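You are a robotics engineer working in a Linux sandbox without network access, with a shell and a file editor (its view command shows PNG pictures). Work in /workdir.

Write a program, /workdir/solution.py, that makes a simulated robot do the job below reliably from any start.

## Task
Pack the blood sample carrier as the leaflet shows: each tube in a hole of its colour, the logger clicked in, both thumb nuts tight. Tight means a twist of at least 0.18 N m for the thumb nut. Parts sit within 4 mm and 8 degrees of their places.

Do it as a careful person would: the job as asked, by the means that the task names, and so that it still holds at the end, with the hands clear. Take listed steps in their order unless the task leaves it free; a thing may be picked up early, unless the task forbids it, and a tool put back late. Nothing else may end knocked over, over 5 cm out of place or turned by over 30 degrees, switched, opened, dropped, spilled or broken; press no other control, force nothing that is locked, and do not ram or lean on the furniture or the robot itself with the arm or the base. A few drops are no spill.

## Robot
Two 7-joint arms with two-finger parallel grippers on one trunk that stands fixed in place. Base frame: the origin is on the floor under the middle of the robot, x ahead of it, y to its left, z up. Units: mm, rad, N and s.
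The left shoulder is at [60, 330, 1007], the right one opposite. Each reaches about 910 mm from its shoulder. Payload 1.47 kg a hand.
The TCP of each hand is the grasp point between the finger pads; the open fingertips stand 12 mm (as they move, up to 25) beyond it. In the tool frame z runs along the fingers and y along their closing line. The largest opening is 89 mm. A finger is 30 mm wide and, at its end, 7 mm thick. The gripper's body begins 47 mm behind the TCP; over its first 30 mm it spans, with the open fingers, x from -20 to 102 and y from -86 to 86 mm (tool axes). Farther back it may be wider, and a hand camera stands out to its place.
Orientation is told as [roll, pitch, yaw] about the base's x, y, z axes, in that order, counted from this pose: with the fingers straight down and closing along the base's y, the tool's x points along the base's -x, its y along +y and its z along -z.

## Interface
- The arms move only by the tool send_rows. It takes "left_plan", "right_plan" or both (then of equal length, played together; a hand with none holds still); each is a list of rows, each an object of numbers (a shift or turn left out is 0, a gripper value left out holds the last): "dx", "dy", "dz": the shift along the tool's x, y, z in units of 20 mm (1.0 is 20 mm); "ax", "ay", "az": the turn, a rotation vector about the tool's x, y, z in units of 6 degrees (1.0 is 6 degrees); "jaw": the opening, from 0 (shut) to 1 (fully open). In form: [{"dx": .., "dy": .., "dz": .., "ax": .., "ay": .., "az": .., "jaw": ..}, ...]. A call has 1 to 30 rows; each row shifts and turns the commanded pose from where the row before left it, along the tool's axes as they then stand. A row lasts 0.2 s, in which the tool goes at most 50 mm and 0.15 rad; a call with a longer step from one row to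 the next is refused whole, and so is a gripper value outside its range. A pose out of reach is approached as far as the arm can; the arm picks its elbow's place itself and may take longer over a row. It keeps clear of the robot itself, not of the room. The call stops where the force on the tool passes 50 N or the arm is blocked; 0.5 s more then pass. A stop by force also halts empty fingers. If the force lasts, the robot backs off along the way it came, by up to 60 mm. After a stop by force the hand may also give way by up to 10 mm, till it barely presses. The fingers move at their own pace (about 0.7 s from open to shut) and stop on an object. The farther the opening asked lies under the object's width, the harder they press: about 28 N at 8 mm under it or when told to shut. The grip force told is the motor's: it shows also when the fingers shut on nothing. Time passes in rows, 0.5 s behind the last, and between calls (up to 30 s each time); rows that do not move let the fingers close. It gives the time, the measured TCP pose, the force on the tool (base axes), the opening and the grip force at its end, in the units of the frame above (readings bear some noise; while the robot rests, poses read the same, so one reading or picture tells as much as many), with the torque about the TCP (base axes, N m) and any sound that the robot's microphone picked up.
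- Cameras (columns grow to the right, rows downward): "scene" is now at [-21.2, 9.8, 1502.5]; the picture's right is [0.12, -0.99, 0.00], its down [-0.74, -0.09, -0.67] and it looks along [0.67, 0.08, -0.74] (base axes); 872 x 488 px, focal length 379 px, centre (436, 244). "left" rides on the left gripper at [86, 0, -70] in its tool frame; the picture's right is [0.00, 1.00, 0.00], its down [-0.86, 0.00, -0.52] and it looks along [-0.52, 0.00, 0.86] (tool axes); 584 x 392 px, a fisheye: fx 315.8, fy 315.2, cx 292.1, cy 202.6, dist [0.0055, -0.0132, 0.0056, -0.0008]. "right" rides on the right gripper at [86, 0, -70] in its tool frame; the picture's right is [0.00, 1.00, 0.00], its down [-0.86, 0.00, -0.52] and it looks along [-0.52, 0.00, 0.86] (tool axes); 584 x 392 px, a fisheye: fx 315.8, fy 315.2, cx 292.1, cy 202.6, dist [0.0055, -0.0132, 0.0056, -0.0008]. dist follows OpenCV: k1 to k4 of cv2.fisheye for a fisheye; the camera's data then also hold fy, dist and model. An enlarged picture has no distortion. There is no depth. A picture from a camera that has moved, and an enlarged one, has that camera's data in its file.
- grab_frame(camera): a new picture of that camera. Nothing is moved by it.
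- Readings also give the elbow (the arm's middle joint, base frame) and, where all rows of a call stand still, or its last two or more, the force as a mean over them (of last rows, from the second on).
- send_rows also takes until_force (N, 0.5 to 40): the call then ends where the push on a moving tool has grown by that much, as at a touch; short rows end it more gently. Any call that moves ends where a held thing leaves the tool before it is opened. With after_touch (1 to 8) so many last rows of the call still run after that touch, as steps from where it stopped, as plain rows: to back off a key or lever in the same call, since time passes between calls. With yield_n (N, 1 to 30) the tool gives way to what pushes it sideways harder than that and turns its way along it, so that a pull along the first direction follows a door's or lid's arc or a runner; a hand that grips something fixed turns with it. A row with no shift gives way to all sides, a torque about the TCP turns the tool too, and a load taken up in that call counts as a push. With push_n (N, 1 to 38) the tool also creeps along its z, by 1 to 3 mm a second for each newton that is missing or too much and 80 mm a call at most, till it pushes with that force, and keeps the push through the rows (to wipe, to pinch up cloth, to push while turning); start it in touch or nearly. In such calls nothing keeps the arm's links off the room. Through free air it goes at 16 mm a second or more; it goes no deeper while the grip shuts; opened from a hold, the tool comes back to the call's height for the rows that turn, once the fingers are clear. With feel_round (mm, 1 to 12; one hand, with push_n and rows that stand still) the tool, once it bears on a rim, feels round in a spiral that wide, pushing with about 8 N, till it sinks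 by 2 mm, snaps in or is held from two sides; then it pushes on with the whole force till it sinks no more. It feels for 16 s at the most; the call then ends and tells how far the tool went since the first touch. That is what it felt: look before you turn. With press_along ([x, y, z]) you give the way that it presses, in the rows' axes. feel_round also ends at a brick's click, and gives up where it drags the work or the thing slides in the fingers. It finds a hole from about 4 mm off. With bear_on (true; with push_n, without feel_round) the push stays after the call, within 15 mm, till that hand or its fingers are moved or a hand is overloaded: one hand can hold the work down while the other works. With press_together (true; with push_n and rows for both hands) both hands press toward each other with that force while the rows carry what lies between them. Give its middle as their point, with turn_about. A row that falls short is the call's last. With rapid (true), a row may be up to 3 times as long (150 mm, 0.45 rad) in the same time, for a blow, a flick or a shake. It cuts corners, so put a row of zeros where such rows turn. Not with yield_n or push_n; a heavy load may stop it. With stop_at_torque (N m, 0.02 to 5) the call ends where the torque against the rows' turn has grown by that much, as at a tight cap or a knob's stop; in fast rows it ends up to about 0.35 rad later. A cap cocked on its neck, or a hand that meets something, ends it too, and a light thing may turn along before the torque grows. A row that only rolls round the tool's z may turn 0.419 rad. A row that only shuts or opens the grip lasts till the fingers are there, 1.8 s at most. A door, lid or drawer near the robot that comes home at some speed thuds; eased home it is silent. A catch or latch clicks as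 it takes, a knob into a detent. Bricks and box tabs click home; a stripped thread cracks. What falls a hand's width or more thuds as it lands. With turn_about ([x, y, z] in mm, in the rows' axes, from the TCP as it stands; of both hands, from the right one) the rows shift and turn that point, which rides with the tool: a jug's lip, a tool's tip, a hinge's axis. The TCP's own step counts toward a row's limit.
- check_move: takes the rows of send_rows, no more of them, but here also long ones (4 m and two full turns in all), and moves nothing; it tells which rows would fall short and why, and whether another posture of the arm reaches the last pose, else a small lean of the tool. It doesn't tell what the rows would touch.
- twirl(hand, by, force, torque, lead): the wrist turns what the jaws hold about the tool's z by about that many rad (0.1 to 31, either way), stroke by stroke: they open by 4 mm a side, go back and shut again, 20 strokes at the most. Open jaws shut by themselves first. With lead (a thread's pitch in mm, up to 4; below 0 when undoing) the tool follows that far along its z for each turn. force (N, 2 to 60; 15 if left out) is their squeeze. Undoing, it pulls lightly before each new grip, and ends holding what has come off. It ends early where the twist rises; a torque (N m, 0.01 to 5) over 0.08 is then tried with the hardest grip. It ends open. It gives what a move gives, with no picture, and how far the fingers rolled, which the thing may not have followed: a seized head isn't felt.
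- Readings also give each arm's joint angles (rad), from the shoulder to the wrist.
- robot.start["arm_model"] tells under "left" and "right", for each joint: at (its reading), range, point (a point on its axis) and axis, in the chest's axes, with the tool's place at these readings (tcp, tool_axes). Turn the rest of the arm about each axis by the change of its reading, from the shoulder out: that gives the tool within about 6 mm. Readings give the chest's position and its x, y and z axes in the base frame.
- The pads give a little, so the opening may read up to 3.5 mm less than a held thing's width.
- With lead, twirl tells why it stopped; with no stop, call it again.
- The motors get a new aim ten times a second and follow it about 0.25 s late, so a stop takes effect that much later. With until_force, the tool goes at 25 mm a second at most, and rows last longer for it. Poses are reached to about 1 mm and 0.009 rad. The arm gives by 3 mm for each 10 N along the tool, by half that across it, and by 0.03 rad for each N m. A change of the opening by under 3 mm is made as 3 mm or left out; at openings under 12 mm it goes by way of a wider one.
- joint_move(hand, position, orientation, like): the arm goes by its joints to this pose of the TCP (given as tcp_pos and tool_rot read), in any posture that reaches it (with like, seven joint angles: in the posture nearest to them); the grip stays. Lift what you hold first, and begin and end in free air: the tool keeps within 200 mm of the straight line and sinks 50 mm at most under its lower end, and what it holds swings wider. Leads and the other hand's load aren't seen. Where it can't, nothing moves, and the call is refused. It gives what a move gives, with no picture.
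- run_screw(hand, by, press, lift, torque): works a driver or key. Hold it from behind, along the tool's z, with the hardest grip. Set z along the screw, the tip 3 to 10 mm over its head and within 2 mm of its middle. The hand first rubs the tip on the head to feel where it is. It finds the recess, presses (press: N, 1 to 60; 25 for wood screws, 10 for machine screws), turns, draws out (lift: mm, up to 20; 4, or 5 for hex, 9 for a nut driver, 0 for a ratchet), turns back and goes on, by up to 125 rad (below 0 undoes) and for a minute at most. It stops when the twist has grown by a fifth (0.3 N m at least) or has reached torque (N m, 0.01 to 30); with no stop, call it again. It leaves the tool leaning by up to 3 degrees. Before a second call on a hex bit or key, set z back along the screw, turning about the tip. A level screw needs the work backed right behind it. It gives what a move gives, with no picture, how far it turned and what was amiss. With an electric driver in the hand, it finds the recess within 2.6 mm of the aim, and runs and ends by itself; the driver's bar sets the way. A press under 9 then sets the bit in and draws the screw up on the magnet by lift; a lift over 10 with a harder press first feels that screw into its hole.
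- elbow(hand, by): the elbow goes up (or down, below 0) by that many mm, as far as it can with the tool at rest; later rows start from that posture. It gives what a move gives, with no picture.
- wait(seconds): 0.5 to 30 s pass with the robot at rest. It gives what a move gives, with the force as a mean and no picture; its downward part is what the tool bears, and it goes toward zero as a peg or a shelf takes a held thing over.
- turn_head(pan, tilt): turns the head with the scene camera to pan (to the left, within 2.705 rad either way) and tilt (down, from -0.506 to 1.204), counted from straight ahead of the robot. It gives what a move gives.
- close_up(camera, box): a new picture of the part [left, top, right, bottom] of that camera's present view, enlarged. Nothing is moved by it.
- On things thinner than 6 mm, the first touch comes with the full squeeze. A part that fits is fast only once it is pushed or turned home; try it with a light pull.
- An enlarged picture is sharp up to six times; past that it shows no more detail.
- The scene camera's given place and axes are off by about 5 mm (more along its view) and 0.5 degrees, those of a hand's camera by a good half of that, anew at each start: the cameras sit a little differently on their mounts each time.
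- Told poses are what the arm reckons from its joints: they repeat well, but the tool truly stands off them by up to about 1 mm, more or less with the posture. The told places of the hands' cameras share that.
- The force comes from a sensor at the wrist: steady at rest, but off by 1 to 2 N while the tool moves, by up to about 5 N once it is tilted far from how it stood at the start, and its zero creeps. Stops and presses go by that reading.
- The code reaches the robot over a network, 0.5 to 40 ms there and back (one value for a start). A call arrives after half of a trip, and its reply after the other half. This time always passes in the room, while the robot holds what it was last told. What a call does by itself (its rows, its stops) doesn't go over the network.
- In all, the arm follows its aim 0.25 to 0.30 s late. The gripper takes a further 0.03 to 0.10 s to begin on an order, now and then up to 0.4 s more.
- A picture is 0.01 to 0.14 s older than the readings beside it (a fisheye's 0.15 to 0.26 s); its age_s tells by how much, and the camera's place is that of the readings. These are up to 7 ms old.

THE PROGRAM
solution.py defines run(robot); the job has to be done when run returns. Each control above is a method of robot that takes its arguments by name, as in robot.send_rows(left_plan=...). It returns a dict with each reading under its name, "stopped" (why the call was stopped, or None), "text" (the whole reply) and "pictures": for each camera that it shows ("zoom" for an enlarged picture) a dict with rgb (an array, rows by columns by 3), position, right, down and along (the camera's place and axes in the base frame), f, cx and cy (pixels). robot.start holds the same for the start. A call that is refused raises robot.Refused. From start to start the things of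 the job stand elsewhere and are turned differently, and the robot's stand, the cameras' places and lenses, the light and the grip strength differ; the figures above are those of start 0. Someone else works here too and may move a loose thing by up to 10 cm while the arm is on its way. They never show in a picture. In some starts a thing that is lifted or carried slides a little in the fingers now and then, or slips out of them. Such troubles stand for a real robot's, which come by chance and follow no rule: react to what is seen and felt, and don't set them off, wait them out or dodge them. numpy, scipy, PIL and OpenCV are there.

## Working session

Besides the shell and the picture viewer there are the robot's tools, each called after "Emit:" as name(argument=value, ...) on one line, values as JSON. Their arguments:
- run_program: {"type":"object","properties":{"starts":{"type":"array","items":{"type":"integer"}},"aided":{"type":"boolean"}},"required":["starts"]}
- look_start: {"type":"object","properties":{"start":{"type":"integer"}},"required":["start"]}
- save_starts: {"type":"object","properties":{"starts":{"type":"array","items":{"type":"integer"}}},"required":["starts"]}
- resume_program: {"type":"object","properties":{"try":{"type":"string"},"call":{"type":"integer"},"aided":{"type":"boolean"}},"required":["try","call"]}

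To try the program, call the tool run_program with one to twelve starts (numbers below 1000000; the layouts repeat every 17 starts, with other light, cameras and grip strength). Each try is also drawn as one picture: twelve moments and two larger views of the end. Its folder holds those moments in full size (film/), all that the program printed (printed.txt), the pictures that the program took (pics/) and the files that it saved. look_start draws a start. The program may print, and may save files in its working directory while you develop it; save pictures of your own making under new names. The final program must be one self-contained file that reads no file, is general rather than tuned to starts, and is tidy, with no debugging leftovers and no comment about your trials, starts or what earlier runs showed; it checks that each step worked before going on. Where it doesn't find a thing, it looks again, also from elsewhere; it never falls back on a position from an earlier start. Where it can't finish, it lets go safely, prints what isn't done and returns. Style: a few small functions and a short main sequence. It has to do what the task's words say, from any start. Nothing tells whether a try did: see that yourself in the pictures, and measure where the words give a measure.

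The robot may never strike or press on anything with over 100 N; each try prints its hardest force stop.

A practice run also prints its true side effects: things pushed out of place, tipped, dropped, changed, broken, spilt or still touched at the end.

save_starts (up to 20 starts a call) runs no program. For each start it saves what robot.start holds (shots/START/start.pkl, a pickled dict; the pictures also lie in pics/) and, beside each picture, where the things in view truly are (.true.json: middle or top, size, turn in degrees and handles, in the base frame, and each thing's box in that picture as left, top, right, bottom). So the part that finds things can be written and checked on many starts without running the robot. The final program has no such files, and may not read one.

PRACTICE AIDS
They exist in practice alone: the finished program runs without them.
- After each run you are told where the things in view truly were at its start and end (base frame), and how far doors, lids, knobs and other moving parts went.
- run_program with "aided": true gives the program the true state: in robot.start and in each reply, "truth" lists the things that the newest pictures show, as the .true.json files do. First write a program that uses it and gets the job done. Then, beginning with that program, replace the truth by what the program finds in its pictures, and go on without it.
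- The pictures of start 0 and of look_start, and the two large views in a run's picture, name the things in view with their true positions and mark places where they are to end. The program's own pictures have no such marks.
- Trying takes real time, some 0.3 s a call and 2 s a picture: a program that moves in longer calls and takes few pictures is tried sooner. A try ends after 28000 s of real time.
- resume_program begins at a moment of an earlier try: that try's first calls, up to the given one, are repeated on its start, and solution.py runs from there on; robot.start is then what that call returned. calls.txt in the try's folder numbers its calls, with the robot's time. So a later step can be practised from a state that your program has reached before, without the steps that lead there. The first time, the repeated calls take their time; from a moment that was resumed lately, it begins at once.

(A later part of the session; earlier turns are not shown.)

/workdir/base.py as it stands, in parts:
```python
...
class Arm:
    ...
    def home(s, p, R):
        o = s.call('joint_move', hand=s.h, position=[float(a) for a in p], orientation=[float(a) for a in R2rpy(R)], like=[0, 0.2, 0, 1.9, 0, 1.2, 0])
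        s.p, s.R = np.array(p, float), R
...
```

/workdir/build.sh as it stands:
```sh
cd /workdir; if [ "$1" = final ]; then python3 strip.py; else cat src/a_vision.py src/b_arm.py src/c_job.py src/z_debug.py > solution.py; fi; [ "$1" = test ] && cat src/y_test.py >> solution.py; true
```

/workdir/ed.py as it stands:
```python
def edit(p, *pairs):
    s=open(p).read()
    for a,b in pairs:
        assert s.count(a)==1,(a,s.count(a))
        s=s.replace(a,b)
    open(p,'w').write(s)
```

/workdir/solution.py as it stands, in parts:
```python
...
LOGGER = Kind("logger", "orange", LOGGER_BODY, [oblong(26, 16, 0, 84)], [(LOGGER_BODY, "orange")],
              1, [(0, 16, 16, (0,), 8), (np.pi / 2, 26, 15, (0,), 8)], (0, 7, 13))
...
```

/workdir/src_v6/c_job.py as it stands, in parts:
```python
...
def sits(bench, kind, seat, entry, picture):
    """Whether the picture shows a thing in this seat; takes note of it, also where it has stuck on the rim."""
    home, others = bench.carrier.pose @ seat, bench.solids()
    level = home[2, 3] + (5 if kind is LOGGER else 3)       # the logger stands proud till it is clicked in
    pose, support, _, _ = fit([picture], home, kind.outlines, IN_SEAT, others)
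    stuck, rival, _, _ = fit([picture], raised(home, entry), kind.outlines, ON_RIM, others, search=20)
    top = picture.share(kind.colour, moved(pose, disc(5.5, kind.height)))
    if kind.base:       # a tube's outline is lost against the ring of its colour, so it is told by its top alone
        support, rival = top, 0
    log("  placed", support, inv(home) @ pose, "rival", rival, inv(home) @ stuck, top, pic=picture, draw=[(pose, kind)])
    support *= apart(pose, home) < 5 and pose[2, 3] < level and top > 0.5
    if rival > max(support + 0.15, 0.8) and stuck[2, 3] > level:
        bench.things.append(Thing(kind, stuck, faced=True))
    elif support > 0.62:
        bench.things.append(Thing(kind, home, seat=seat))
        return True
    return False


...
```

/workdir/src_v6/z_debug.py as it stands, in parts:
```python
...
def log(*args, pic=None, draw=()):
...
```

Emit:
run_program(starts=[168,169,170,171,172,173,174,175,176,177,178,179])

```text
start 168: the program ran to its end; ended at 1201 s after 764 calls; force stops 0; side effects: none; picture: runs/066_start168/film.png
truly, at the start (base frame, mm): sample carrier middle [730.0, -60.0, 803.0], turned -107.0 degrees; white tube rack middle [609.0, 286.0, 761.0], turned 86.0 degrees; carrier lid middle [753.0, -349.0, 796.0], turned 170.0 degrees; purple sample tube middle [722.0, 214.0, 788.0], turned -69.0 degrees; purple sample tube middle [772.0, 190.0, 788.0], turned -69.0 degrees; red sample tube middle [693.0, 288.0, 788.0], turned -19.0 degrees; red sample tube middle [743.0, 265.0, 788.0], turned -19.0 degrees; yellow sample tube middle [736.0, 176.0, 788.0], turned -94.0 degrees; yellow sample tube middle [728.0, 302.0, 788.0], turned -94.0 degrees; green sample tube middle [707.0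, 251.0, 788.0], turned -44.0 degrees; green sample tube middle [757.0, 227.0, 788.0], turned -44.0 degrees; cool pack middle [589.0, -105.0, 784.0], turned -29.0 degrees; cool pack middle [589.0, -229.0, 784.0], turned -106.0 degrees; temperature logger middle [530.0, 76.0, 782.0], turned -108.0 degrees; thumb nut middle [588.0, -341.0, 749.0], turned 1.0 degrees; thumb nut middle [550.0, -160.0, 749.0], turned -3.0 degrees
truly, at the end (base frame, mm): sample carrier middle [729.0, -60.0, 803.0], turned -107.0 degrees; white tube rack middle [708.0, -54.0, 773.0], turned -107.0 degrees; carrier lid middle [729.0, -60.0, 822.0], turned -107.0 degrees; purple sample tube middle [709.0, -4.0, 802.0], turned -58.0 degrees; purple sample tube middle [736.0, -12.0, 802.0], turned -115.0 degrees; red sample tube middle [727.0, -43.0, 802.0], turned -39.0 degrees; red sample tube middle [700.0, -35.0, 802.0], turned -60.0 degrees; yellow sample tube middle [690.0, -65.0, 802.0], turned -106.0 degrees; yellow sample tube middle [717.0, -73.0, 802.0], turned -106.0 degrees; green sample tube middle [708.0, -105.0, 802.0], turned -61.0 degrees; green sample tube middle [681.0, -95.0, 802.0], turned -62.0 degrees; cool pack middle [747.0, -121.0, 796.0], turned -107.0 degrees; cool pack middle [777.0, -19.0, 796.0], turned -107.0 degrees; temperature logger middle [762.0, -69.0, 794.0], turned -107.0 degrees; thumb nut middle [703.0, -150.0, 860.0], turned -18.0 degrees; thumb nut middle [756.0, 30.0, 860.0], turned 7.0 degrees
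The carrier is packed.

start 169: the program ran to its end; ended at 1329 s after 812 calls; force stops 0; side effects: none; picture: runs/066_start169/film.png
truly, at the start (base frame, mm): sample carrier middle [725.0, 94.0, 803.0], turned -99.0 degrees; white tube rack middle [564.0, 338.0, 761.0], turned 72.0 degrees; carrier lid middle [757.0, -190.0, 796.0], turned 89.0 degrees; purple sample tube middle [695.0, 313.0, 788.0], turned -97.0 degrees; purple sample tube middle [728.0, 268.0, 788.0], turned -97.0 degrees; red sample tube middle [704.0, 392.0, 788.0], turned -47.0 degrees; red sample tube middle [738.0, 348.0, 788.0], turned -47.0 degrees; yellow sample tube middle [691.0, 273.0, 788.0], turned -122.0 degrees; yellow sample tube middle [742.0, 388.0, 788.0], turned -122.0 degrees; green sample tube middle [700.0, 352.0, 788.0], turned -72.0 degrees; green sample tube middle [733.0, 308.0, 788.0], turned -72.0 degrees; cool pack middle [562.0, -13.0, 784.0], turned -15.0 degrees; cool pack middle [655.0, -85.0, 784.0], turned 119.0 degrees; temperature logger middle [579.0, 186.0, 782.0], turned -83.0 degrees; thumb nut middle [548.0, 113.0, 749.0], turned -22.0 degrees; thumb nut middle [570.0, -306.0, 749.0], turned 85.0 degrees
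truly, at the end (base frame, mm): sample carrier middle [721.0, 94.0, 803.0], turned -100.0 degrees; white tube rack middle [699.0, 98.0, 773.0], turned -100.0 degrees; carrier lid middle [722.0, 94.0, 822.0], turned 80.0 degrees; purple sample tube middle [722.0, 143.0, 802.0], turned -74.0 degrees; purple sample tube middle [694.0, 148.0, 802.0], turned -111.0 degrees; red sample tube middle [688.0, 116.0, 802.0], turned -86.0 degrees; red sample tube middle [716.0, 111.0, 802.0], turned -81.0 degrees; yellow sample tube middle [710.0, 80.0, 802.0], turned -133.0 degrees; yellow sample tube middle [682.0, 84.0, 802.0], turned -125.0 degrees; green sample tube middle [704.0, 48.0, 802.0], turned -74.0 degrees; green sample tube middle [677.0, 53.0, 802.0], turned -74.0 degrees; cool pack middle [765.0, 140.0, 796.0], turned 80.0 degrees; cool pack middle [745.0, 35.0, 796.0], turned 80.0 degrees; temperature logger middle [754.0, 88.0, 794.0], turned -100.0 degrees; thumb nut middle [738.0, 186.0, 860.0], turned -31.0 degrees; thumb nut middle [704.0, 1.0, 860.0], turned 72.0 degrees
Trouble (put in a red tube): the red tube does not show in its seat
The carrier is packed.

start 170: the program ran to its end; ended at 1185 s after 754 calls; force stops 0; side effects: none; picture: runs/066_start170/film.png
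truly, at the start (base frame, mm): sample carrier middle [732.0, 102.0, 803.0], turned -106.0 degrees; white tube rack middle [687.0, 485.0, 761.0], turned 174.0 degrees; carrier lid middle [676.0, -179.0, 796.0], turned -95.0 degrees; purple sample tube middle [694.0, 307.0, 788.0], turned -89.0 degrees; purple sample tube middle [733.0, 268.0, 788.0], turned -89.0 degrees; red sample tube middle [692.0, 387.0, 788.0], turned -39.0 degrees; red sample tube middle [731.0, 348.0, 788.0], turned -39.0 degrees; yellow sample tube middle [695.0, 267.0, 788.0], turned -114.0 degrees; yellow sample tube middle [730.0, 388.0, 788.0], turned -114.0 degrees; green sample tube middle [693.0, 347.0, 788.0], turned -64.0 degrees; green sample tube middle [732.0, 308.0, 788.0], turned -64.0 degrees; cool pack middle [790.0, -83.0, 784.0], turned -69.0 degrees; cool pack middle [561.0, -113.0, 784.0], turned 114.0 degrees; temperature logger middle [578.0, 92.0, 782.0], turned -103.0 degrees; thumb nut middle [540.0, -240.0, 749.0], turned 73.0 degrees; thumb nut middle [526.0, 134.0, 749.0], turned -121.0 degrees
truly, at the end (base frame, mm): sample carrier middle [730.0, 103.0, 803.0], turned -107.0 degrees; white tube rack middle [709.0, 109.0, 773.0], turned -107.0 degrees; carrier lid middle [731.0, 102.0, 822.0], turned -107.0 degrees; purple sample tube middle [710.0, 159.0, 802.0], turned -106.0 degrees; purple sample tube middle [736.0, 151.0, 802.0], turned -75.0 degrees; red sample tube middle [727.0, 120.0, 802.0], turned 33.0 degrees; red sample tube middle [700.0, 129.0, 802.0], turned -63.0 degrees; yellow sample tube middle [690.0, 98.0, 802.0], turned -129.0 degrees; yellow sample tube middle [717.0, 89.0, 802.0], turned -126.0 degrees; green sample tube middle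 [681.0, 67.0, 802.0], turned -86.0 degrees; green sample tube middle [709.0, 59.0, 802.0], turned -87.0 degrees; cool pack middle [748.0, 42.0, 796.0], turned -107.0 degrees; cool pack middle [779.0, 143.0, 796.0], turned 73.0 degrees; temperature logger middle [763.0, 93.0, 794.0], turned -106.0 degrees; thumb nut middle [703.0, 13.0, 860.0], turned 110.0 degrees; thumb nut middle [758.0, 192.0, 860.0], turned -145.0 degrees
The carrier is packed.

start 171: the program ran to its end; ended at 1263 s after 754 calls; force stops 0; side effects: none; picture: runs/066_start171/film.png
truly, at the start (base frame, mm): sample carrier middle [702.0, -89.0, 803.0], turned -95.0 degrees; white tube rack middle [598.0, 179.0, 761.0], turned -78.0 degrees; carrier lid middle [691.0, -401.0, 796.0], turned 109.0 degrees; purple sample tube middle [685.0, 120.0, 788.0], turned -90.0 degrees; purple sample tube middle [723.0, 80.0, 788.0], turned -90.0 degrees; red sample tube middle [685.0, 200.0, 788.0], turned -40.0 degrees; red sample tube middle [723.0, 160.0, 788.0], turned -40.0 degrees; yellow sample tube middle [685.0, 80.0, 788.0], turned -115.0 degrees; yellow sample tube middle [723.0, 200.0, 788.0], turned -115.0 degrees; green sample tube middle [685.0, 160.0, 788.0], turned -65.0 degrees; green sample tube middle [723.0, 120.0, 788.0], turned -65.0 degrees; cool pack middle [562.0, -198.0, 784.0], turned -48.0 degrees; cool pack middle [555.0, -361.0, 784.0], turned 107.0 degrees; temperature logger middle [618.0, 59.0, 782.0], turned -79.0 degrees; thumb nut middle [797.0, 109.0, 749.0], turned 133.0 degrees; thumb nut middle [585.0, 2.0, 749.0], turned -46.0 degrees
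truly, at the end (base frame, mm): sample carrier middle [701.0, -88.0, 803.0], turned -94.0 degrees; white tube rack middle [679.0, -86.0, 773.0], turned -94.0 degrees; carrier lid middle [702.0, -88.0, 822.0], turned 86.0 degrees; purple sample tube middle [697.0, -39.0, 802.0], turned -94.0 degrees; purple sample tube middle [670.0, -37.0, 802.0], turned -92.0 degrees; red sample tube middle [695.0, -71.0, 802.0], turned -16.0 degrees; red sample tube middle [667.0, -69.0, 802.0], turned -47.0 degrees; yellow sample tube middle [693.0, -103.0, 802.0], turned -60.0 degrees; yellow sample tube middle [665.0, -101.0, 802.0], turned -116.0 degrees; green sample tube middle [690.0, -135.0, 802.0], turned -8.0 degrees; green sample tube middle [662.0, -133.0, 802.0], turned -75.0 degrees; cool pack middle [739.0, -38.0, 796.0], turned -94.0 degrees; cool pack middle [731.0, -144.0, 796.0], turned 86.0 degrees; temperature logger middle [735.0, -91.0, 794.0], turned -93.0 degrees; thumb nut middle [693.0, -182.0, 860.0], turned 66.0 degrees; thumb nut middle [708.0, 5.0, 860.0], turned -51.0 degrees
The carrier is packed.

start 172: the program ran to its end; ended at 1137 s after 726 calls; force stops 0; side effects: none; picture: runs/066_start172/film.png
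truly, at the start (base frame, mm): sample carrier middle [696.0, 58.0, 803.0], turned 3.0 degrees; white tube rack middle [576.0, 285.0, 761.0], turned -90.0 degrees; carrier lid middle [724.0, -228.0, 796.0], turned -109.0 degrees; purple sample tube middle [662.0, 355.0, 788.0], turned -105.0 degrees; purple sample tube middle [688.0, 307.0, 788.0], turned -105.0 degrees; red sample tube middle [684.0, 432.0, 788.0], turned -55.0 degrees; red sample tube middle [710.0, 384.0, 788.0], turned -55.0 degrees; yellow sample tube middle [652.0, 317.0, 788.0], turned -130.0 degrees; yellow sample tube middle [720.0, 422.0, 788.0], turned -130.0 degrees; green sample tube middle [673.0, 394.0, 788.0], turned -80.0 degrees; green sample tube middle [699.0, 345.0, 788.0], turned -80.0 degrees; cool pack middle [530.0, -28.0, 784.0], turned 107.0 degrees; cool pack middle [574.0, -277.0, 784.0], turned -120.0 degrees; temperature logger middle [675.0, 196.0, 782.0], turned -126.0 degrees; thumb nut middle [548.0, 151.0, 749.0], turned 126.0 degrees; thumb nut middle [547.0, -111.0, 749.0], turned 96.0 degrees
truly, at the end (base frame, mm): sample carrier middle [696.0, 59.0, 803.0], turned 3.0 degrees; white tube rack middle [696.0, 37.0, 773.0], turned 3.0 degrees; carrier lid middle [696.0, 59.0, 822.0], turned -177.0 degrees; purple sample tube middle [648.0, 48.0, 802.0], turned -161.0 degrees; purple sample tube middle [650.0, 20.0, 802.0], turned 167.0 degrees; red sample tube middle [680.0, 49.0, 802.0], turned -50.0 degrees; red sample tube middle [682.0, 22.0, 802.0], turned -49.0 degrees; yellow sample tube middle [712.0, 51.0, 802.0], turned -127.0 degrees; yellow sample tube middle [713.0, 24.0, 802.0], turned -134.0 degrees; green sample tube middle [745.0, 26.0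, 802.0], turned -77.0 degrees; green sample tube middle [744.0, 53.0, 802.0], turned -78.0 degrees; cool pack middle [642.0, 90.0, 796.0], turned 3.0 degrees; cool pack middle [747.0, 96.0, 796.0], turned -177.0 degrees; temperature logger middle [694.0, 93.0, 794.0], turned 3.0 degrees; thumb nut middle [790.0, 64.0, 860.0], turned 131.0 degrees; thumb nut middle [602.0, 54.0, 860.0], turned 74.0 degrees
The carrier is packed.

start 173: the program ran to its end; ended at 1153 s after 755 calls; force stops 0; side effects: none; picture: runs/066_start173/film.png
truly, at the start (base frame, mm): sample carrier middle [714.0, 9.0, 803.0], turned -95.0 degrees; white tube rack middle [594.0, 365.0, 761.0], turned 112.0 degrees; carrier lid middle [743.0, -261.0, 796.0], turned -100.0 degrees; purple sample tube middle [703.0, 248.0, 788.0], turned -79.0 degrees; purple sample tube middle [747.0, 216.0, 788.0], turned -79.0 degrees; red sample tube middle [688.0, 327.0, 788.0], turned -29.0 degrees; red sample tube middle [733.0, 294.0, 788.0], turned -29.0 degrees; yellow sample tube middle [710.0, 209.0, 788.0], turned -104.0 degrees; yellow sample tube middle [725.0, 334.0, 788.0], turned -104.0 degrees; green sample tube middle [695.0, 287.0, 788.0], turned -54.0 degrees; green sample tube middle [740.0, 255.0, 788.0], turned -54.0 degrees; cool pack middle [568.0, -166.0, 784.0], turned 115.0 degrees; cool pack middle [586.0, -380.0, 784.0], turned -68.0 degrees; temperature logger middle [636.0, 182.0, 782.0], turned -91.0 degrees; thumb nut middle [595.0, 65.0, 749.0], turned 9.0 degrees; thumb nut middle [585.0, 4.0, 749.0], turned 53.0 degrees
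truly, at the end (base frame, mm): sample carrier middle [713.0, 9.0, 803.0], turned -95.0 degrees; white tube rack middle [691.0, 10.0, 773.0], turned -95.0 degrees; carrier lid middle [714.0, 8.0, 822.0], turned -95.0 degrees; purple sample tube middle [680.0, 59.0, 802.0], turned -85.0 degrees; purple sample tube middle [709.0, 57.0, 802.0], turned -142.0 degrees; red sample tube middle [706.0, 24.0, 802.0], turned -30.0 degrees; red sample tube middle [678.0, 27.0, 802.0], turned -32.0 degrees; yellow sample tube middle [676.0, -5.0, 802.0], turned -113.0 degrees; yellow sample tube middle [703.0, -7.0, 802.0], turned -112.0 degrees; green sample tube middle [701.0, -39.0, 802.0], turned -59.0 degrees; green sample tube middle [673.0, -37.0, 802.0], turned -55.0 degrees; cool pack middle [752.0, 58.0, 796.0], turned 86.0 degrees; cool pack middle [743.0, -47.0, 796.0], turned -95.0 degrees; temperature logger middle [747.0, 6.0, 794.0], turned -96.0 degrees; thumb nut middle [705.0, -85.0, 860.0], turned -26.0 degrees; thumb nut middle [721.0, 103.0, 860.0], turned 83.0 degrees
Trouble (put on the lid): the lid does not show in its seat
The carrier is packed.

start 174: the program ran to its end; ended at 1119 s after 700 calls; force stops 0; side effects: none; picture: runs/066_start174/film.png
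truly, at the start (base frame, mm): sample carrier middle [665.0, -26.0, 803.0], turned -84.0 degrees; white tube rack middle [551.0, 216.0, 761.0], turned 82.0 degrees; carrier lid middle [676.0, -331.0, 796.0], turned 95.0 degrees; purple sample tube middle [718.0, 261.0, 788.0], turned -115.0 degrees; purple sample tube middle [735.0, 208.0, 788.0], turned -115.0 degrees; red sample tube middle [752.0, 333.0, 788.0], turned -65.0 degrees; red sample tube middle [769.0, 281.0, 788.0], turned -65.0 degrees; yellow sample tube middle [701.0, 225.0, 788.0], turned -140.0 degrees; yellow sample tube middle [786.0, 317.0, 788.0], turned -140.0 degrees; green sample tube middle [735.0, 297.0, 788.0], turned -90.0 degrees; green sample tube middle [752.0, 245.0, 788.0], turned -90.0 degrees; cool pack middle [543.0, -398.0, 784.0], turned 125.0 degrees; cool pack middle [537.0, -251.0, 784.0], turned -178.0 degrees; temperature logger middle [527.0, 38.0, 782.0], turned -93.0 degrees; thumb nut middle [561.0, -185.0, 749.0], turned -64.0 degrees; thumb nut middle [787.0, 84.0, 749.0], turned -7.0 degrees
truly, at the end (base frame, mm): sample carrier middle [664.0, -26.0, 803.0], turned -84.0 degrees; white tube rack middle [641.0, -28.0, 773.0], turned -84.0 degrees; carrier lid middle [664.0, -25.0, 822.0], turned 96.0 degrees; purple sample tube middle [650.0, 21.0, 802.0], turned -140.0 degrees; purple sample tube middle [622.0, 18.0, 802.0], turned -79.0 degrees; red sample tube middle [625.0, -13.0, 802.0], turned -30.0 degrees; red sample tube middle [654.0, -10.0, 802.0], turned -120.0 degrees; yellow sample tube middle [629.0, -45.0, 802.0], turned -133.0 degrees; yellow sample tube middle [657.0, -42.0, 802.0], turned 136.0 degrees; green sample tube middle [661.0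, -74.0, 802.0], turned -174.0 degrees; green sample tube middle [633.0, -78.0, 802.0], turned -79.0 degrees; cool pack middle [693.0, 31.0, 796.0], turned 96.0 degrees; cool pack middle [703.0, -74.0, 796.0], turned 96.0 degrees; temperature logger middle [697.0, -22.0, 794.0], turned -85.0 degrees; thumb nut middle [654.0, 68.0, 860.0], turned -32.0 degrees; thumb nut middle [673.0, -119.0, 860.0], turned -67.0 degrees
The carrier is packed.

start 175: the program ran to its end; ended at 1098 s after 706 calls; force stops 0; side effects: none; picture: runs/066_start175/film.png
truly, at the start (base frame, mm): sample carrier middle [710.0, 8.0, 803.0], turned -80.0 degrees; white tube rack middle [550.0, 279.0, 761.0], turned -80.0 degrees; carrier lid middle [685.0, -393.0, 796.0], turned 167.0 degrees; purple sample tube middle [671.0, 251.0, 788.0], turned -88.0 degrees; purple sample tube middle [711.0, 213.0, 788.0], turned -88.0 degrees; red sample tube middle [668.0, 331.0, 788.0], turned -38.0 degrees; red sample tube middle [708.0, 293.0, 788.0], turned -38.0 degrees; yellow sample tube middle [673.0, 211.0, 788.0], turned -113.0 degrees; yellow sample tube middle [706.0, 333.0, 788.0], turned -113.0 degrees; green sample tube middle [670.0, 291.0, 788.0], turned -63.0 degrees; green sample tube middle [709.0, 253.0, 788.0], turned -63.0 degrees; cool pack middle [559.0, -251.0, 784.0], turned 174.0 degrees; cool pack middle [677.0, -223.0, 784.0], turned -150.0 degrees; temperature logger middle [587.0, 111.0, 782.0], turned -102.0 degrees; thumb nut middle [772.0, -166.0, 749.0], turned -155.0 degrees; thumb nut middle [525.0, 120.0, 749.0], turned -52.0 degrees
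truly, at the end (base frame, mm): sample carrier middle [709.0, 8.0, 803.0], turned -80.0 degrees; white tube rack middle [687.0, 5.0, 773.0], turned -80.0 degrees; carrier lid middle [710.0, 8.0, 822.0], turned 100.0 degrees; purple sample tube middle [692.0, 54.0, 802.0], turned -139.0 degrees; purple sample tube middle [664.0, 49.0, 802.0], turned -78.0 degrees; red sample tube middle [670.0, 18.0, 802.0], turned 8.0 degrees; red sample tube middle [698.0, 23.0, 802.0], turned -119.0 degrees; yellow sample tube middle [704.0, -8.0, 802.0], turned 168.0 degrees; yellow sample tube middle [676.0, -14.0, 802.0], turned -102.0 degrees; green sample tube middle [709.0, -40.0, 802.0], turned -142.0 degrees; green sample tube middle [682.0, -45.0, 802.0], turned -122.0 degrees; cool pack middle [752.0, -38.0, 796.0], turned 100.0 degrees; cool pack middle [733.0, 67.0, 796.0], turned -80.0 degrees; temperature logger middle [742.0, 14.0, 794.0], turned -80.0 degrees; thumb nut middle [725.0, -84.0, 860.0], turned 153.0 degrees; thumb nut middle [693.0, 101.0, 860.0], turned -45.0 degrees
The carrier is packed.

start 176: the program ran to its end; ended at 1207 s after 770 calls; force stops 0; side effects: none; picture: runs/066_start176/film.png
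truly, at the start (base frame, mm): sample carrier middle [682.0, 46.0, 803.0], turned -90.0 degrees; white tube rack middle [560.0, 250.0, 761.0], turned -109.0 degrees; carrier lid middle [696.0, -279.0, 796.0], turned 98.0 degrees; purple sample tube middle [698.0, 278.0, 788.0], turned -127.0 degrees; purple sample tube middle [705.0, 223.0, 788.0], turned -127.0 degrees; red sample tube middle [747.0, 342.0, 788.0], turned -77.0 degrees; red sample tube middle [753.0, 287.0, 788.0], turned -77.0 degrees; yellow sample tube middle [674.0, 246.0, 788.0], turned -152.0 degrees; yellow sample tube middle [777.0, 319.0, 788.0], turned -152.0 degrees; green sample tube middle [723.0, 310.0, 788.0], turned -102.0 degrees; green sample tube middle [729.0, 255.0, 788.0], turned -102.0 degrees; cool pack middle [544.0, -175.0, 784.0], turned 120.0 degrees; cool pack middle [806.0, 4.0, 784.0], turned 96.0 degrees; temperature logger middle [519.0, 83.0, 782.0], turned -82.0 degrees; thumb nut middle [570.0, 33.0, 749.0], turned -115.0 degrees; thumb nut middle [779.0, 122.0, 749.0], turned -122.0 degrees
truly, at the end (base frame, mm): sample carrier middle [681.0, 46.0, 803.0], turned -90.0 degrees; white tube rack middle [659.0, 45.0, 773.0], turned -91.0 degrees; carrier lid middle [682.0, 46.0, 822.0], turned 90.0 degrees; purple sample tube middle [646.0, 93.0, 802.0], turned -126.0 degrees; purple sample tube middle [674.0, 94.0, 802.0], turned 173.0 degrees; red sample tube middle [646.0, 62.0, 802.0], turned -82.0 degrees; red sample tube middle [674.0, 61.0, 802.0], turned -168.0 degrees; yellow sample tube middle [645.0, 30.0, 802.0], turned -160.0 degrees; yellow sample tube middle [673.0, 29.0, 802.0], turned 115.0 degrees; green sample tube middle [673.0, -3.0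, 802.0], turned 166.0 degrees; green sample tube middle [645.0, -3.0, 802.0], turned -99.0 degrees; cool pack middle [716.0, 98.0, 796.0], turned 90.0 degrees; cool pack middle [716.0, -7.0, 796.0], turned 90.0 degrees; temperature logger middle [715.0, 46.0, 794.0], turned -90.0 degrees; thumb nut middle [681.0, -48.0, 860.0], turned -165.0 degrees; thumb nut middle [682.0, 140.0, 860.0], turned -118.0 degrees
Trouble (put in the rack): the rack is not where it was
The carrier is packed.

start 177: the program ran to its end; ended at 1126 s after 709 calls; force stops 0; side effects: none; picture: runs/066_start177/film.png
truly, at the start (base frame, mm): sample carrier middle [697.0, -26.0, 803.0], turned -109.0 degrees; white tube rack middle [579.0, 245.0, 761.0], turned 86.0 degrees; carrier lid middle [678.0, -330.0, 796.0], turned 85.0 degrees; purple sample tube middle [718.0, 212.0, 788.0], turned -83.0 degrees; purple sample tube middle [760.0, 177.0, 788.0], turned -83.0 degrees; red sample tube middle [708.0, 291.0, 788.0], turned -33.0 degrees; red sample tube middle [751.0, 256.0, 788.0], turned -33.0 degrees; yellow sample tube middle [722.0, 172.0, 788.0], turned -108.0 degrees; yellow sample tube middle [746.0, 296.0, 788.0], turned -108.0 degrees; green sample tube middle [713.0, 252.0, 788.0], turned -58.0 degrees; green sample tube middle [755.0, 216.0, 788.0], turned -58.0 degrees; cool pack middle [545.0, -108.0, 784.0], turned -19.0 degrees; cool pack middle [567.0, -182.0, 784.0], turned -68.0 degrees; temperature logger middle [582.0, 130.0, 782.0], turned -65.0 degrees; thumb nut middle [565.0, 76.0, 749.0], turned -147.0 degrees; thumb nut middle [527.0, -296.0, 749.0], turned 95.0 degrees
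truly, at the end (base frame, mm): sample carrier middle [697.0, -25.0, 803.0], turned -109.0 degrees; white tube rack middle [677.0, -18.0, 773.0], turned -110.0 degrees; carrier lid middle [698.0, -25.0, 822.0], turned 71.0 degrees; purple sample tube middle [706.0, 23.0, 802.0], turned -73.0 degrees; purple sample tube middle [680.0, 32.0, 802.0], turned -101.0 degrees; red sample tube middle [695.0, -7.0, 802.0], turned -67.0 degrees; red sample tube middle [669.0, 2.0, 802.0], turned -53.0 degrees; yellow sample tube middle [684.0, -37.0, 802.0], turned -66.0 degrees; yellow sample tube middle [658.0, -28.0, 802.0], turned -134.0 degrees; green sample tube middle [673.0, -68.0, 802.0], turned -79.0 degrees; green sample tube middle [648.0, -59.0, 802.0], turned -81.0 degrees; cool pack middle [747.0, 13.0, 796.0], turned 71.0 degrees; cool pack middle [712.0, -86.0, 796.0], turned -109.0 degrees; temperature logger middle [729.0, -36.0, 794.0], turned -108.0 degrees; thumb nut middle [728.0, 64.0, 860.0], turned -140.0 degrees; thumb nut middle [666.0, -114.0, 860.0], turned 77.0 degrees
The carrier is packed.

start 178: the program ran to its end; ended at 1131 s after 711 calls; force stops 0; side effects: none; picture: runs/066_start178/film.png
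truly, at the start (base frame, mm): sample carrier middle [612.0, -96.0, 803.0], turned -91.0 degrees; white tube rack middle [732.0, 84.0, 761.0], turned -174.0 degrees; carrier lid middle [775.0, -351.0, 796.0], turned 0.0 degrees; purple sample tube middle [649.0, 207.0, 788.0], turned -97.0 degrees; purple sample tube middle [682.0, 162.0, 788.0], turned -97.0 degrees; red sample tube middle [658.0, 286.0, 788.0], turned -47.0 degrees; red sample tube middle [691.0, 242.0, 788.0], turned -47.0 degrees; yellow sample tube middle [644.0, 167.0, 788.0], turned -122.0 degrees; yellow sample tube middle [696.0, 281.0, 788.0], turned -122.0 degrees; green sample tube middle [653.0, 246.0, 788.0], turned -72.0 degrees; green sample tube middle [686.0, 202.0, 788.0], turned -72.0 degrees; cool pack middle [516.0, -277.0, 784.0], turned -100.0 degrees; cool pack middle [581.0, -359.0, 784.0], turned 64.0 degrees; temperature logger middle [575.0, 131.0, 782.0], turned -81.0 degrees; thumb nut middle [713.0, -160.0, 749.0], turned 155.0 degrees; thumb nut middle [798.0, 233.0, 749.0], turned -90.0 degrees
truly, at the end (base frame, mm): sample carrier middle [611.0, -94.0, 803.0], turned -91.0 degrees; white tube rack middle [588.0, -93.0, 773.0], turned -91.0 degrees; carrier lid middle [611.0, -93.0, 822.0], turned 89.0 degrees; purple sample tube middle [603.0, -46.0, 802.0], turned -158.0 degrees; purple sample tube middle [575.0, -46.0, 802.0], turned -101.0 degrees; red sample tube middle [575.0, -77.0, 802.0], turned -44.0 degrees; red sample tube middle [603.0, -78.0, 802.0], turned -134.0 degrees; yellow sample tube middle [574.0, -109.0, 802.0], turned -89.0 degrees; yellow sample tube middle [602.0, -110.0, 802.0], turned 149.0 degrees; green sample tube middle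 [601.0, -142.0, 802.0], turned -164.0 degrees; green sample tube middle [573.0, -142.0, 802.0], turned -66.0 degrees; cool pack middle [647.0, -41.0, 796.0], turned -91.0 degrees; cool pack middle [644.0, -147.0, 796.0], turned 89.0 degrees; temperature logger middle [645.0, -95.0, 794.0], turned -91.0 degrees; thumb nut middle [609.0, -188.0, 860.0], turned 152.0 degrees; thumb nut middle [613.0, 0.0, 860.0], turned -160.0 degrees
The carrier is packed.

start 179: the program ran to its end; ended at 1097 s after 707 calls; force stops 0; side effects: none; picture: runs/066_start179/film.png
truly, at the start (base frame, mm): sample carrier middle [697.0, 102.0, 803.0], turned -69.0 degrees; white tube rack middle [565.0, 403.0, 761.0], turned -108.0 degrees; carrier lid middle [722.0, -181.0, 796.0], turned -78.0 degrees; purple sample tube middle [694.0, 321.0, 788.0], turned -64.0 degrees; purple sample tube middle [746.0, 302.0, 788.0], turned -64.0 degrees; red sample tube middle [660.0, 394.0, 788.0], turned -14.0 degrees; red sample tube middle [711.0, 374.0, 788.0], turned -14.0 degrees; yellow sample tube middle [712.0, 285.0, 788.0], turned -89.0 degrees; yellow sample tube middle [694.0, 410.0, 788.0], turned -89.0 degrees; green sample tube middle [677.0, 357.0, 788.0], turned -39.0 degrees; green sample tube middle [729.0, 338.0, 788.0], turned -39.0 degrees; cool pack middle [553.0, -89.0, 784.0], turned -10.0 degrees; cool pack middle [562.0, -184.0, 784.0], turned -147.0 degrees; temperature logger middle [562.0, 183.0, 782.0], turned -59.0 degrees; thumb nut middle [558.0, 124.0, 749.0], turned 156.0 degrees; thumb nut middle [574.0, -299.0, 749.0], turned 179.0 degrees
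truly, at the end (base frame, mm): sample carrier middle [695.0, 101.0, 803.0], turned -69.0 degrees; white tube rack middle [674.0, 94.0, 773.0], turned -69.0 degrees; carrier lid middle [695.0, 101.0, 822.0], turned -69.0 degrees; purple sample tube middle [670.0, 144.0, 802.0], turned -135.0 degrees; purple sample tube middle [644.0, 134.0, 802.0], turned -75.0 degrees; red sample tube middle [682.0, 114.0, 802.0], turned -112.0 degrees; red sample tube middle [655.0, 103.0, 802.0], turned -21.0 degrees; yellow sample tube middle [693.0, 84.0, 802.0], turned -160.0 degrees; yellow sample tube middle [666.0, 73.0, 802.0], turned -69.0 degrees; green sample tube middle [678.0, 44.0, 802.0], turned -21.0 degrees; green sample tube middle [704.0, 54.0, 802.0], turned -108.0 degrees; cool pack middle [709.0, 162.0, 796.0], turned 110.0 degrees; cool pack middle [746.0, 63.0, 796.0], turned -70.0 degrees; temperature logger middle [727.0, 113.0, 794.0], turned -70.0 degrees; thumb nut middle [662.0, 189.0, 860.0], turned 117.0 degrees; thumb nut middle [728.0, 13.0, 860.0], turned 140.0 degrees
The carrier is packed.
```

```bash
cd /workdir; for r in 066_start169 066_start173; do echo "--- $r"; grep -B9 -A16 "TROUBLE" runs/$r/log.txt | grep -v survey | cut -c1-210; done; for r in runs/066*; do echo -n "$r: "; grep -c "first touch" $r/log.txt | tr '\n' ' '; grep "stroke 28" $r/log.txt | awk '{printf "%s ", $3}'; echo; done
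```

```text
--- 066_start169
##### put in a red tube 168 
== red tube left 3.94 width 16 lean 10.00 drop 17 [0.2 0.7 0.2 1.3 -0.1 1.1 0.2] 
  at red tube 1.00 <737.7 347.8 746.0|0.0 -0.0 28.2> #21
  at red tube 1.00 <737.8 347.7 746.0|0.0 -0.0 28.2> #22
  gripped 16.00 25.50 <-0.0 -0.1 0.1|0.0 -0.0 -0.1> 
  held 0.55 <0.3 0.5 0.2|-0.1 0.2 -0.0> carrier 0.97 <725.0 94.2 740.0|0.0 -0.0 -98.9> #23
    gap [-0.4 -0.4 29.9] [-0.002 -0.002 0.001] [0.3, 0.1, 0.0] 
    gap [-0.1 -0.2 16.6] [-0.002 -0.002 0.001] [0.3, 0.1, 0.1] 
  placed 0.88 <0.3 -2.2 3.1|0.3 0.0 -0.1> rival 0 <-0.4 -0.1 37.6|0.3 -2.1 -0.1> 0.88 #24
TROUBLE the red tube does not show in its seat 
##### put in a red tube 200 
review 0.99 <724.8 94.5 740.0|0.0 0.0 -99.0> <725.0 94.2 740.0|0.0 -0.0 -98.9> #25
review 0.98 <725.0 94.2 739.8|0.0 0.0 -99.0> <725.0 94.2 740.0|0.0 -0.0 -98.9> #26
  placed 1.00 <1.2 0.4 0.3|-0.1 0.1 -0.0> rival 0 <0.4 -0.4 43.7|1.1 1.2 0.2> 1.00 #31
##### put in a red tube 226 
== red tube left 3.96 width 16 lean 5.00 drop 17 [-0.2 0.0 -0.2 1.7 0.1 1.2 -0.4] 
  at red tube 1.00 <704.6 392.0 746.0|0.0 -0.0 30.6> #32
  at red tube 1.00 <704.6 392.0 746.0|0.0 -0.0 30.6> #33
  gripped 16.00 27.50 <-0.1 0.3 -0.5|-0.2 -0.1 -0.2> 
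  held 0.36 <0.4 0.4 0.6|-0.0 0.1 -0.0> carrier 0.93 <725.0 94.0 740.0|0.0 0.0 -99.0> #34
    gap [-0.0 -0.4 29.8] [0.001 0.001 0.005] [0.1, 0.4, -0.1] 
    gap [-0.4 -0.3 17.1] [0.001 0.001 0.005] [0.1, 0.1, 0.2] 
--- 066_start173
== lid right 1.77 width 76 lean 25.00 drop 0 [1.5 -0.3 -1.6 1.6 -0.3 1.3 -0.1] 
unfold [1.5 -0.3 -1.6 1.7 -0.3 1.3 -0.1] 
  at lid 0.82 <741.0 -259.8 740.0|0.0 0.0 -100.6> #58
  at lid 0.74 <741.2 -259.8 740.0|0.0 0.0 -100.5> #59
  gripped 76.00 24.90 <0.7 -0.1 0.1|0.0 0.2 -0.0> 
  held 0.84 <-0.9 0.0 0.4|-0.1 0.6 0.1> carrier 0.94 <712.5 8.1 740.0|-0.0 -0.0 -94.5> #60
    gap [-0.0 0.1 13.5] [-0.005 -0.003 -0.004] [0.1, 0.5, -2.1] 
    gap [0.3 0.5 5.3] [-0.001 -0.006 -0.005] [-0.3, 0.1, -1.5] 
  placed 0.85 <-1.0 0.6 5.4|0.6 -0.0 -0.3> rival 0.86 <-1.0 0.7 5.4|0.6 -0.0 -0.3> 1.00 #61
TROUBLE the lid does not show in its seat 
##### put on the lid 487 
review 0.90 <713.3 7.3 771.3|0.4 -0.5 -93.2> <713.2 7.7 771.4|0.4 -0.5 -94.0> #62
review 0.91 <713.0 7.1 771.2|0.4 -0.5 -93.1> <713.2 7.7 771.4|0.4 -0.5 -94.0> #63
== lid left 1.60 width 76 lean 20.00 drop 0 [-0.3 0.1 -0.1 1.6 0.1 1.2 -0.4] 
  at lid 0.79 <712.7 6.9 771.4|0.4 -0.5 -93.0> #68
  at lid 0.75 <712.6 6.8 771.4|0.4 -0.5 -93.2> #69
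  gripped 76.00 25.40 <-0.5 0.1 0.2|-0.2 -0.2 -0.2> 
  held 0.85 <0.3 -0.2 -0.2|-0.0 -0.1 -0.1> carrier 0.95 <712.2 7.2 740.0|-0.0 -0.0 -93.7> #70
    gap [0.4 1.2 14.3] [0.006 -0.006 -0.004] [-0.5, -0.3, -1.9] 
    gap [0.6 1.2 0.6] [0.006 -0.008 -0.006] [-0.6, 0.4, -1.4] 
  placed 0.76 <-0.7 1.0 -0.1|0.7 -0.1 -0.6> rival 0.75 <-0.7 1.0 -0.1|0.7 -0.1 -0.6> 0.94 #71
##### put on a thumb nut 547 
runs/066_start168: 0 0.40 0.39 
runs/066_start169: 0 0.36 0.38 
runs/066_start170: 0 0.43 0.43 
runs/066_start171: 0 0.34 0.45 
runs/066_start172: 0 0.34 0.33 
runs/066_start173: 2 0.34 0.30 
runs/066_start174: 0 0.44 0.38 
runs/066_start175: 0 0.34 0.34 
runs/066_start176: 0 0.34 0.37 
runs/066_start177: 1 0.39 0.35 
runs/066_start178: 2 0.50 0.38 
runs/066_start179: 0 0.40 0.43 
```

```bash
cd /workdir && cat > /tmp/g.py <<'E'
import glob,re,collections
out=collections.defaultdict(list)
for f in sorted(glob.glob('runs/0[4-6]*/log.txt')):
    k=None;g=None;drop=0;n=0
    for l in open(f):
        if l.startswith('== '): m=re.match(r'== (.*?) (left|right) .* drop (\d+)',l); k=m[1].split()[-1]; drop=int(m[3]); g=None; n=0
        if l.startswith('  held'): n+=1
        m=re.match(r'\s+gap \[(\S+) (\S+) (\S+)\]',l)
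        if m: g=float(m[3])-drop
        m=re.match(r'  placed (\S+) <\S+ \S+ (\S+)\|',l)
        if m and g is not None: out[k].append((g,float(m[2]),f.split('/')[1],n)); g=None
for k,v in out.items():
    print(k,len(v),'retries',sum(x[3]>1 for x in v),[(round(g,1),z,r[4:].replace('start','')) for g,z,r,n in v if g>2.5])
E
python3 /tmp/g.py
```

```text
rack 38 retries 1 [(9.2, 4.7, '163')]
tube 289 retries 0 []
pack 71 retries 0 [(3.9, 0.2, '144'), (4.5, 0.1, '155')]
logger 34 retries 0 [(3.1, 1.7, '147'), (3.4, 2.9, '178')]
lid 36 retries 0 [(5.2, 5.1, '144'), (5.4, -0.6, '147'), (5.8, -0.8, '152'), (3.4, -0.7, '162'), (10.7, -0.7, '169'), (5.7, -1.2, '170'), (5.3, 5.4, '173'), (7.2, -0.5, '179')]
nut 68 retries 0 []
```

```bash
cd /workdir && python3 - <<'E'
from ed import edit
edit('src/c_job.py',
('''    level = home[2, 3] + (5 if kind is LOGGER else 3)       # the logger stands proud till it is clicked in
''','''    level = home[2, 3] + (5 if kind is LOGGER or kind.base else 3)      # the logger stands proud till it is clicked
'''))
E
sh build.sh final; awk 'length>120' solution.py; sh build.sh
```

```text
            fits = [fit([picture], pose, kind.outlines, others=others) for match, pose in matches if match > overlap - 0.1]
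            there = [support > 0.6 and apart(pose, thing.pose) < 6 for pose, support, visible, _ in fits if visible > 0.6]
```

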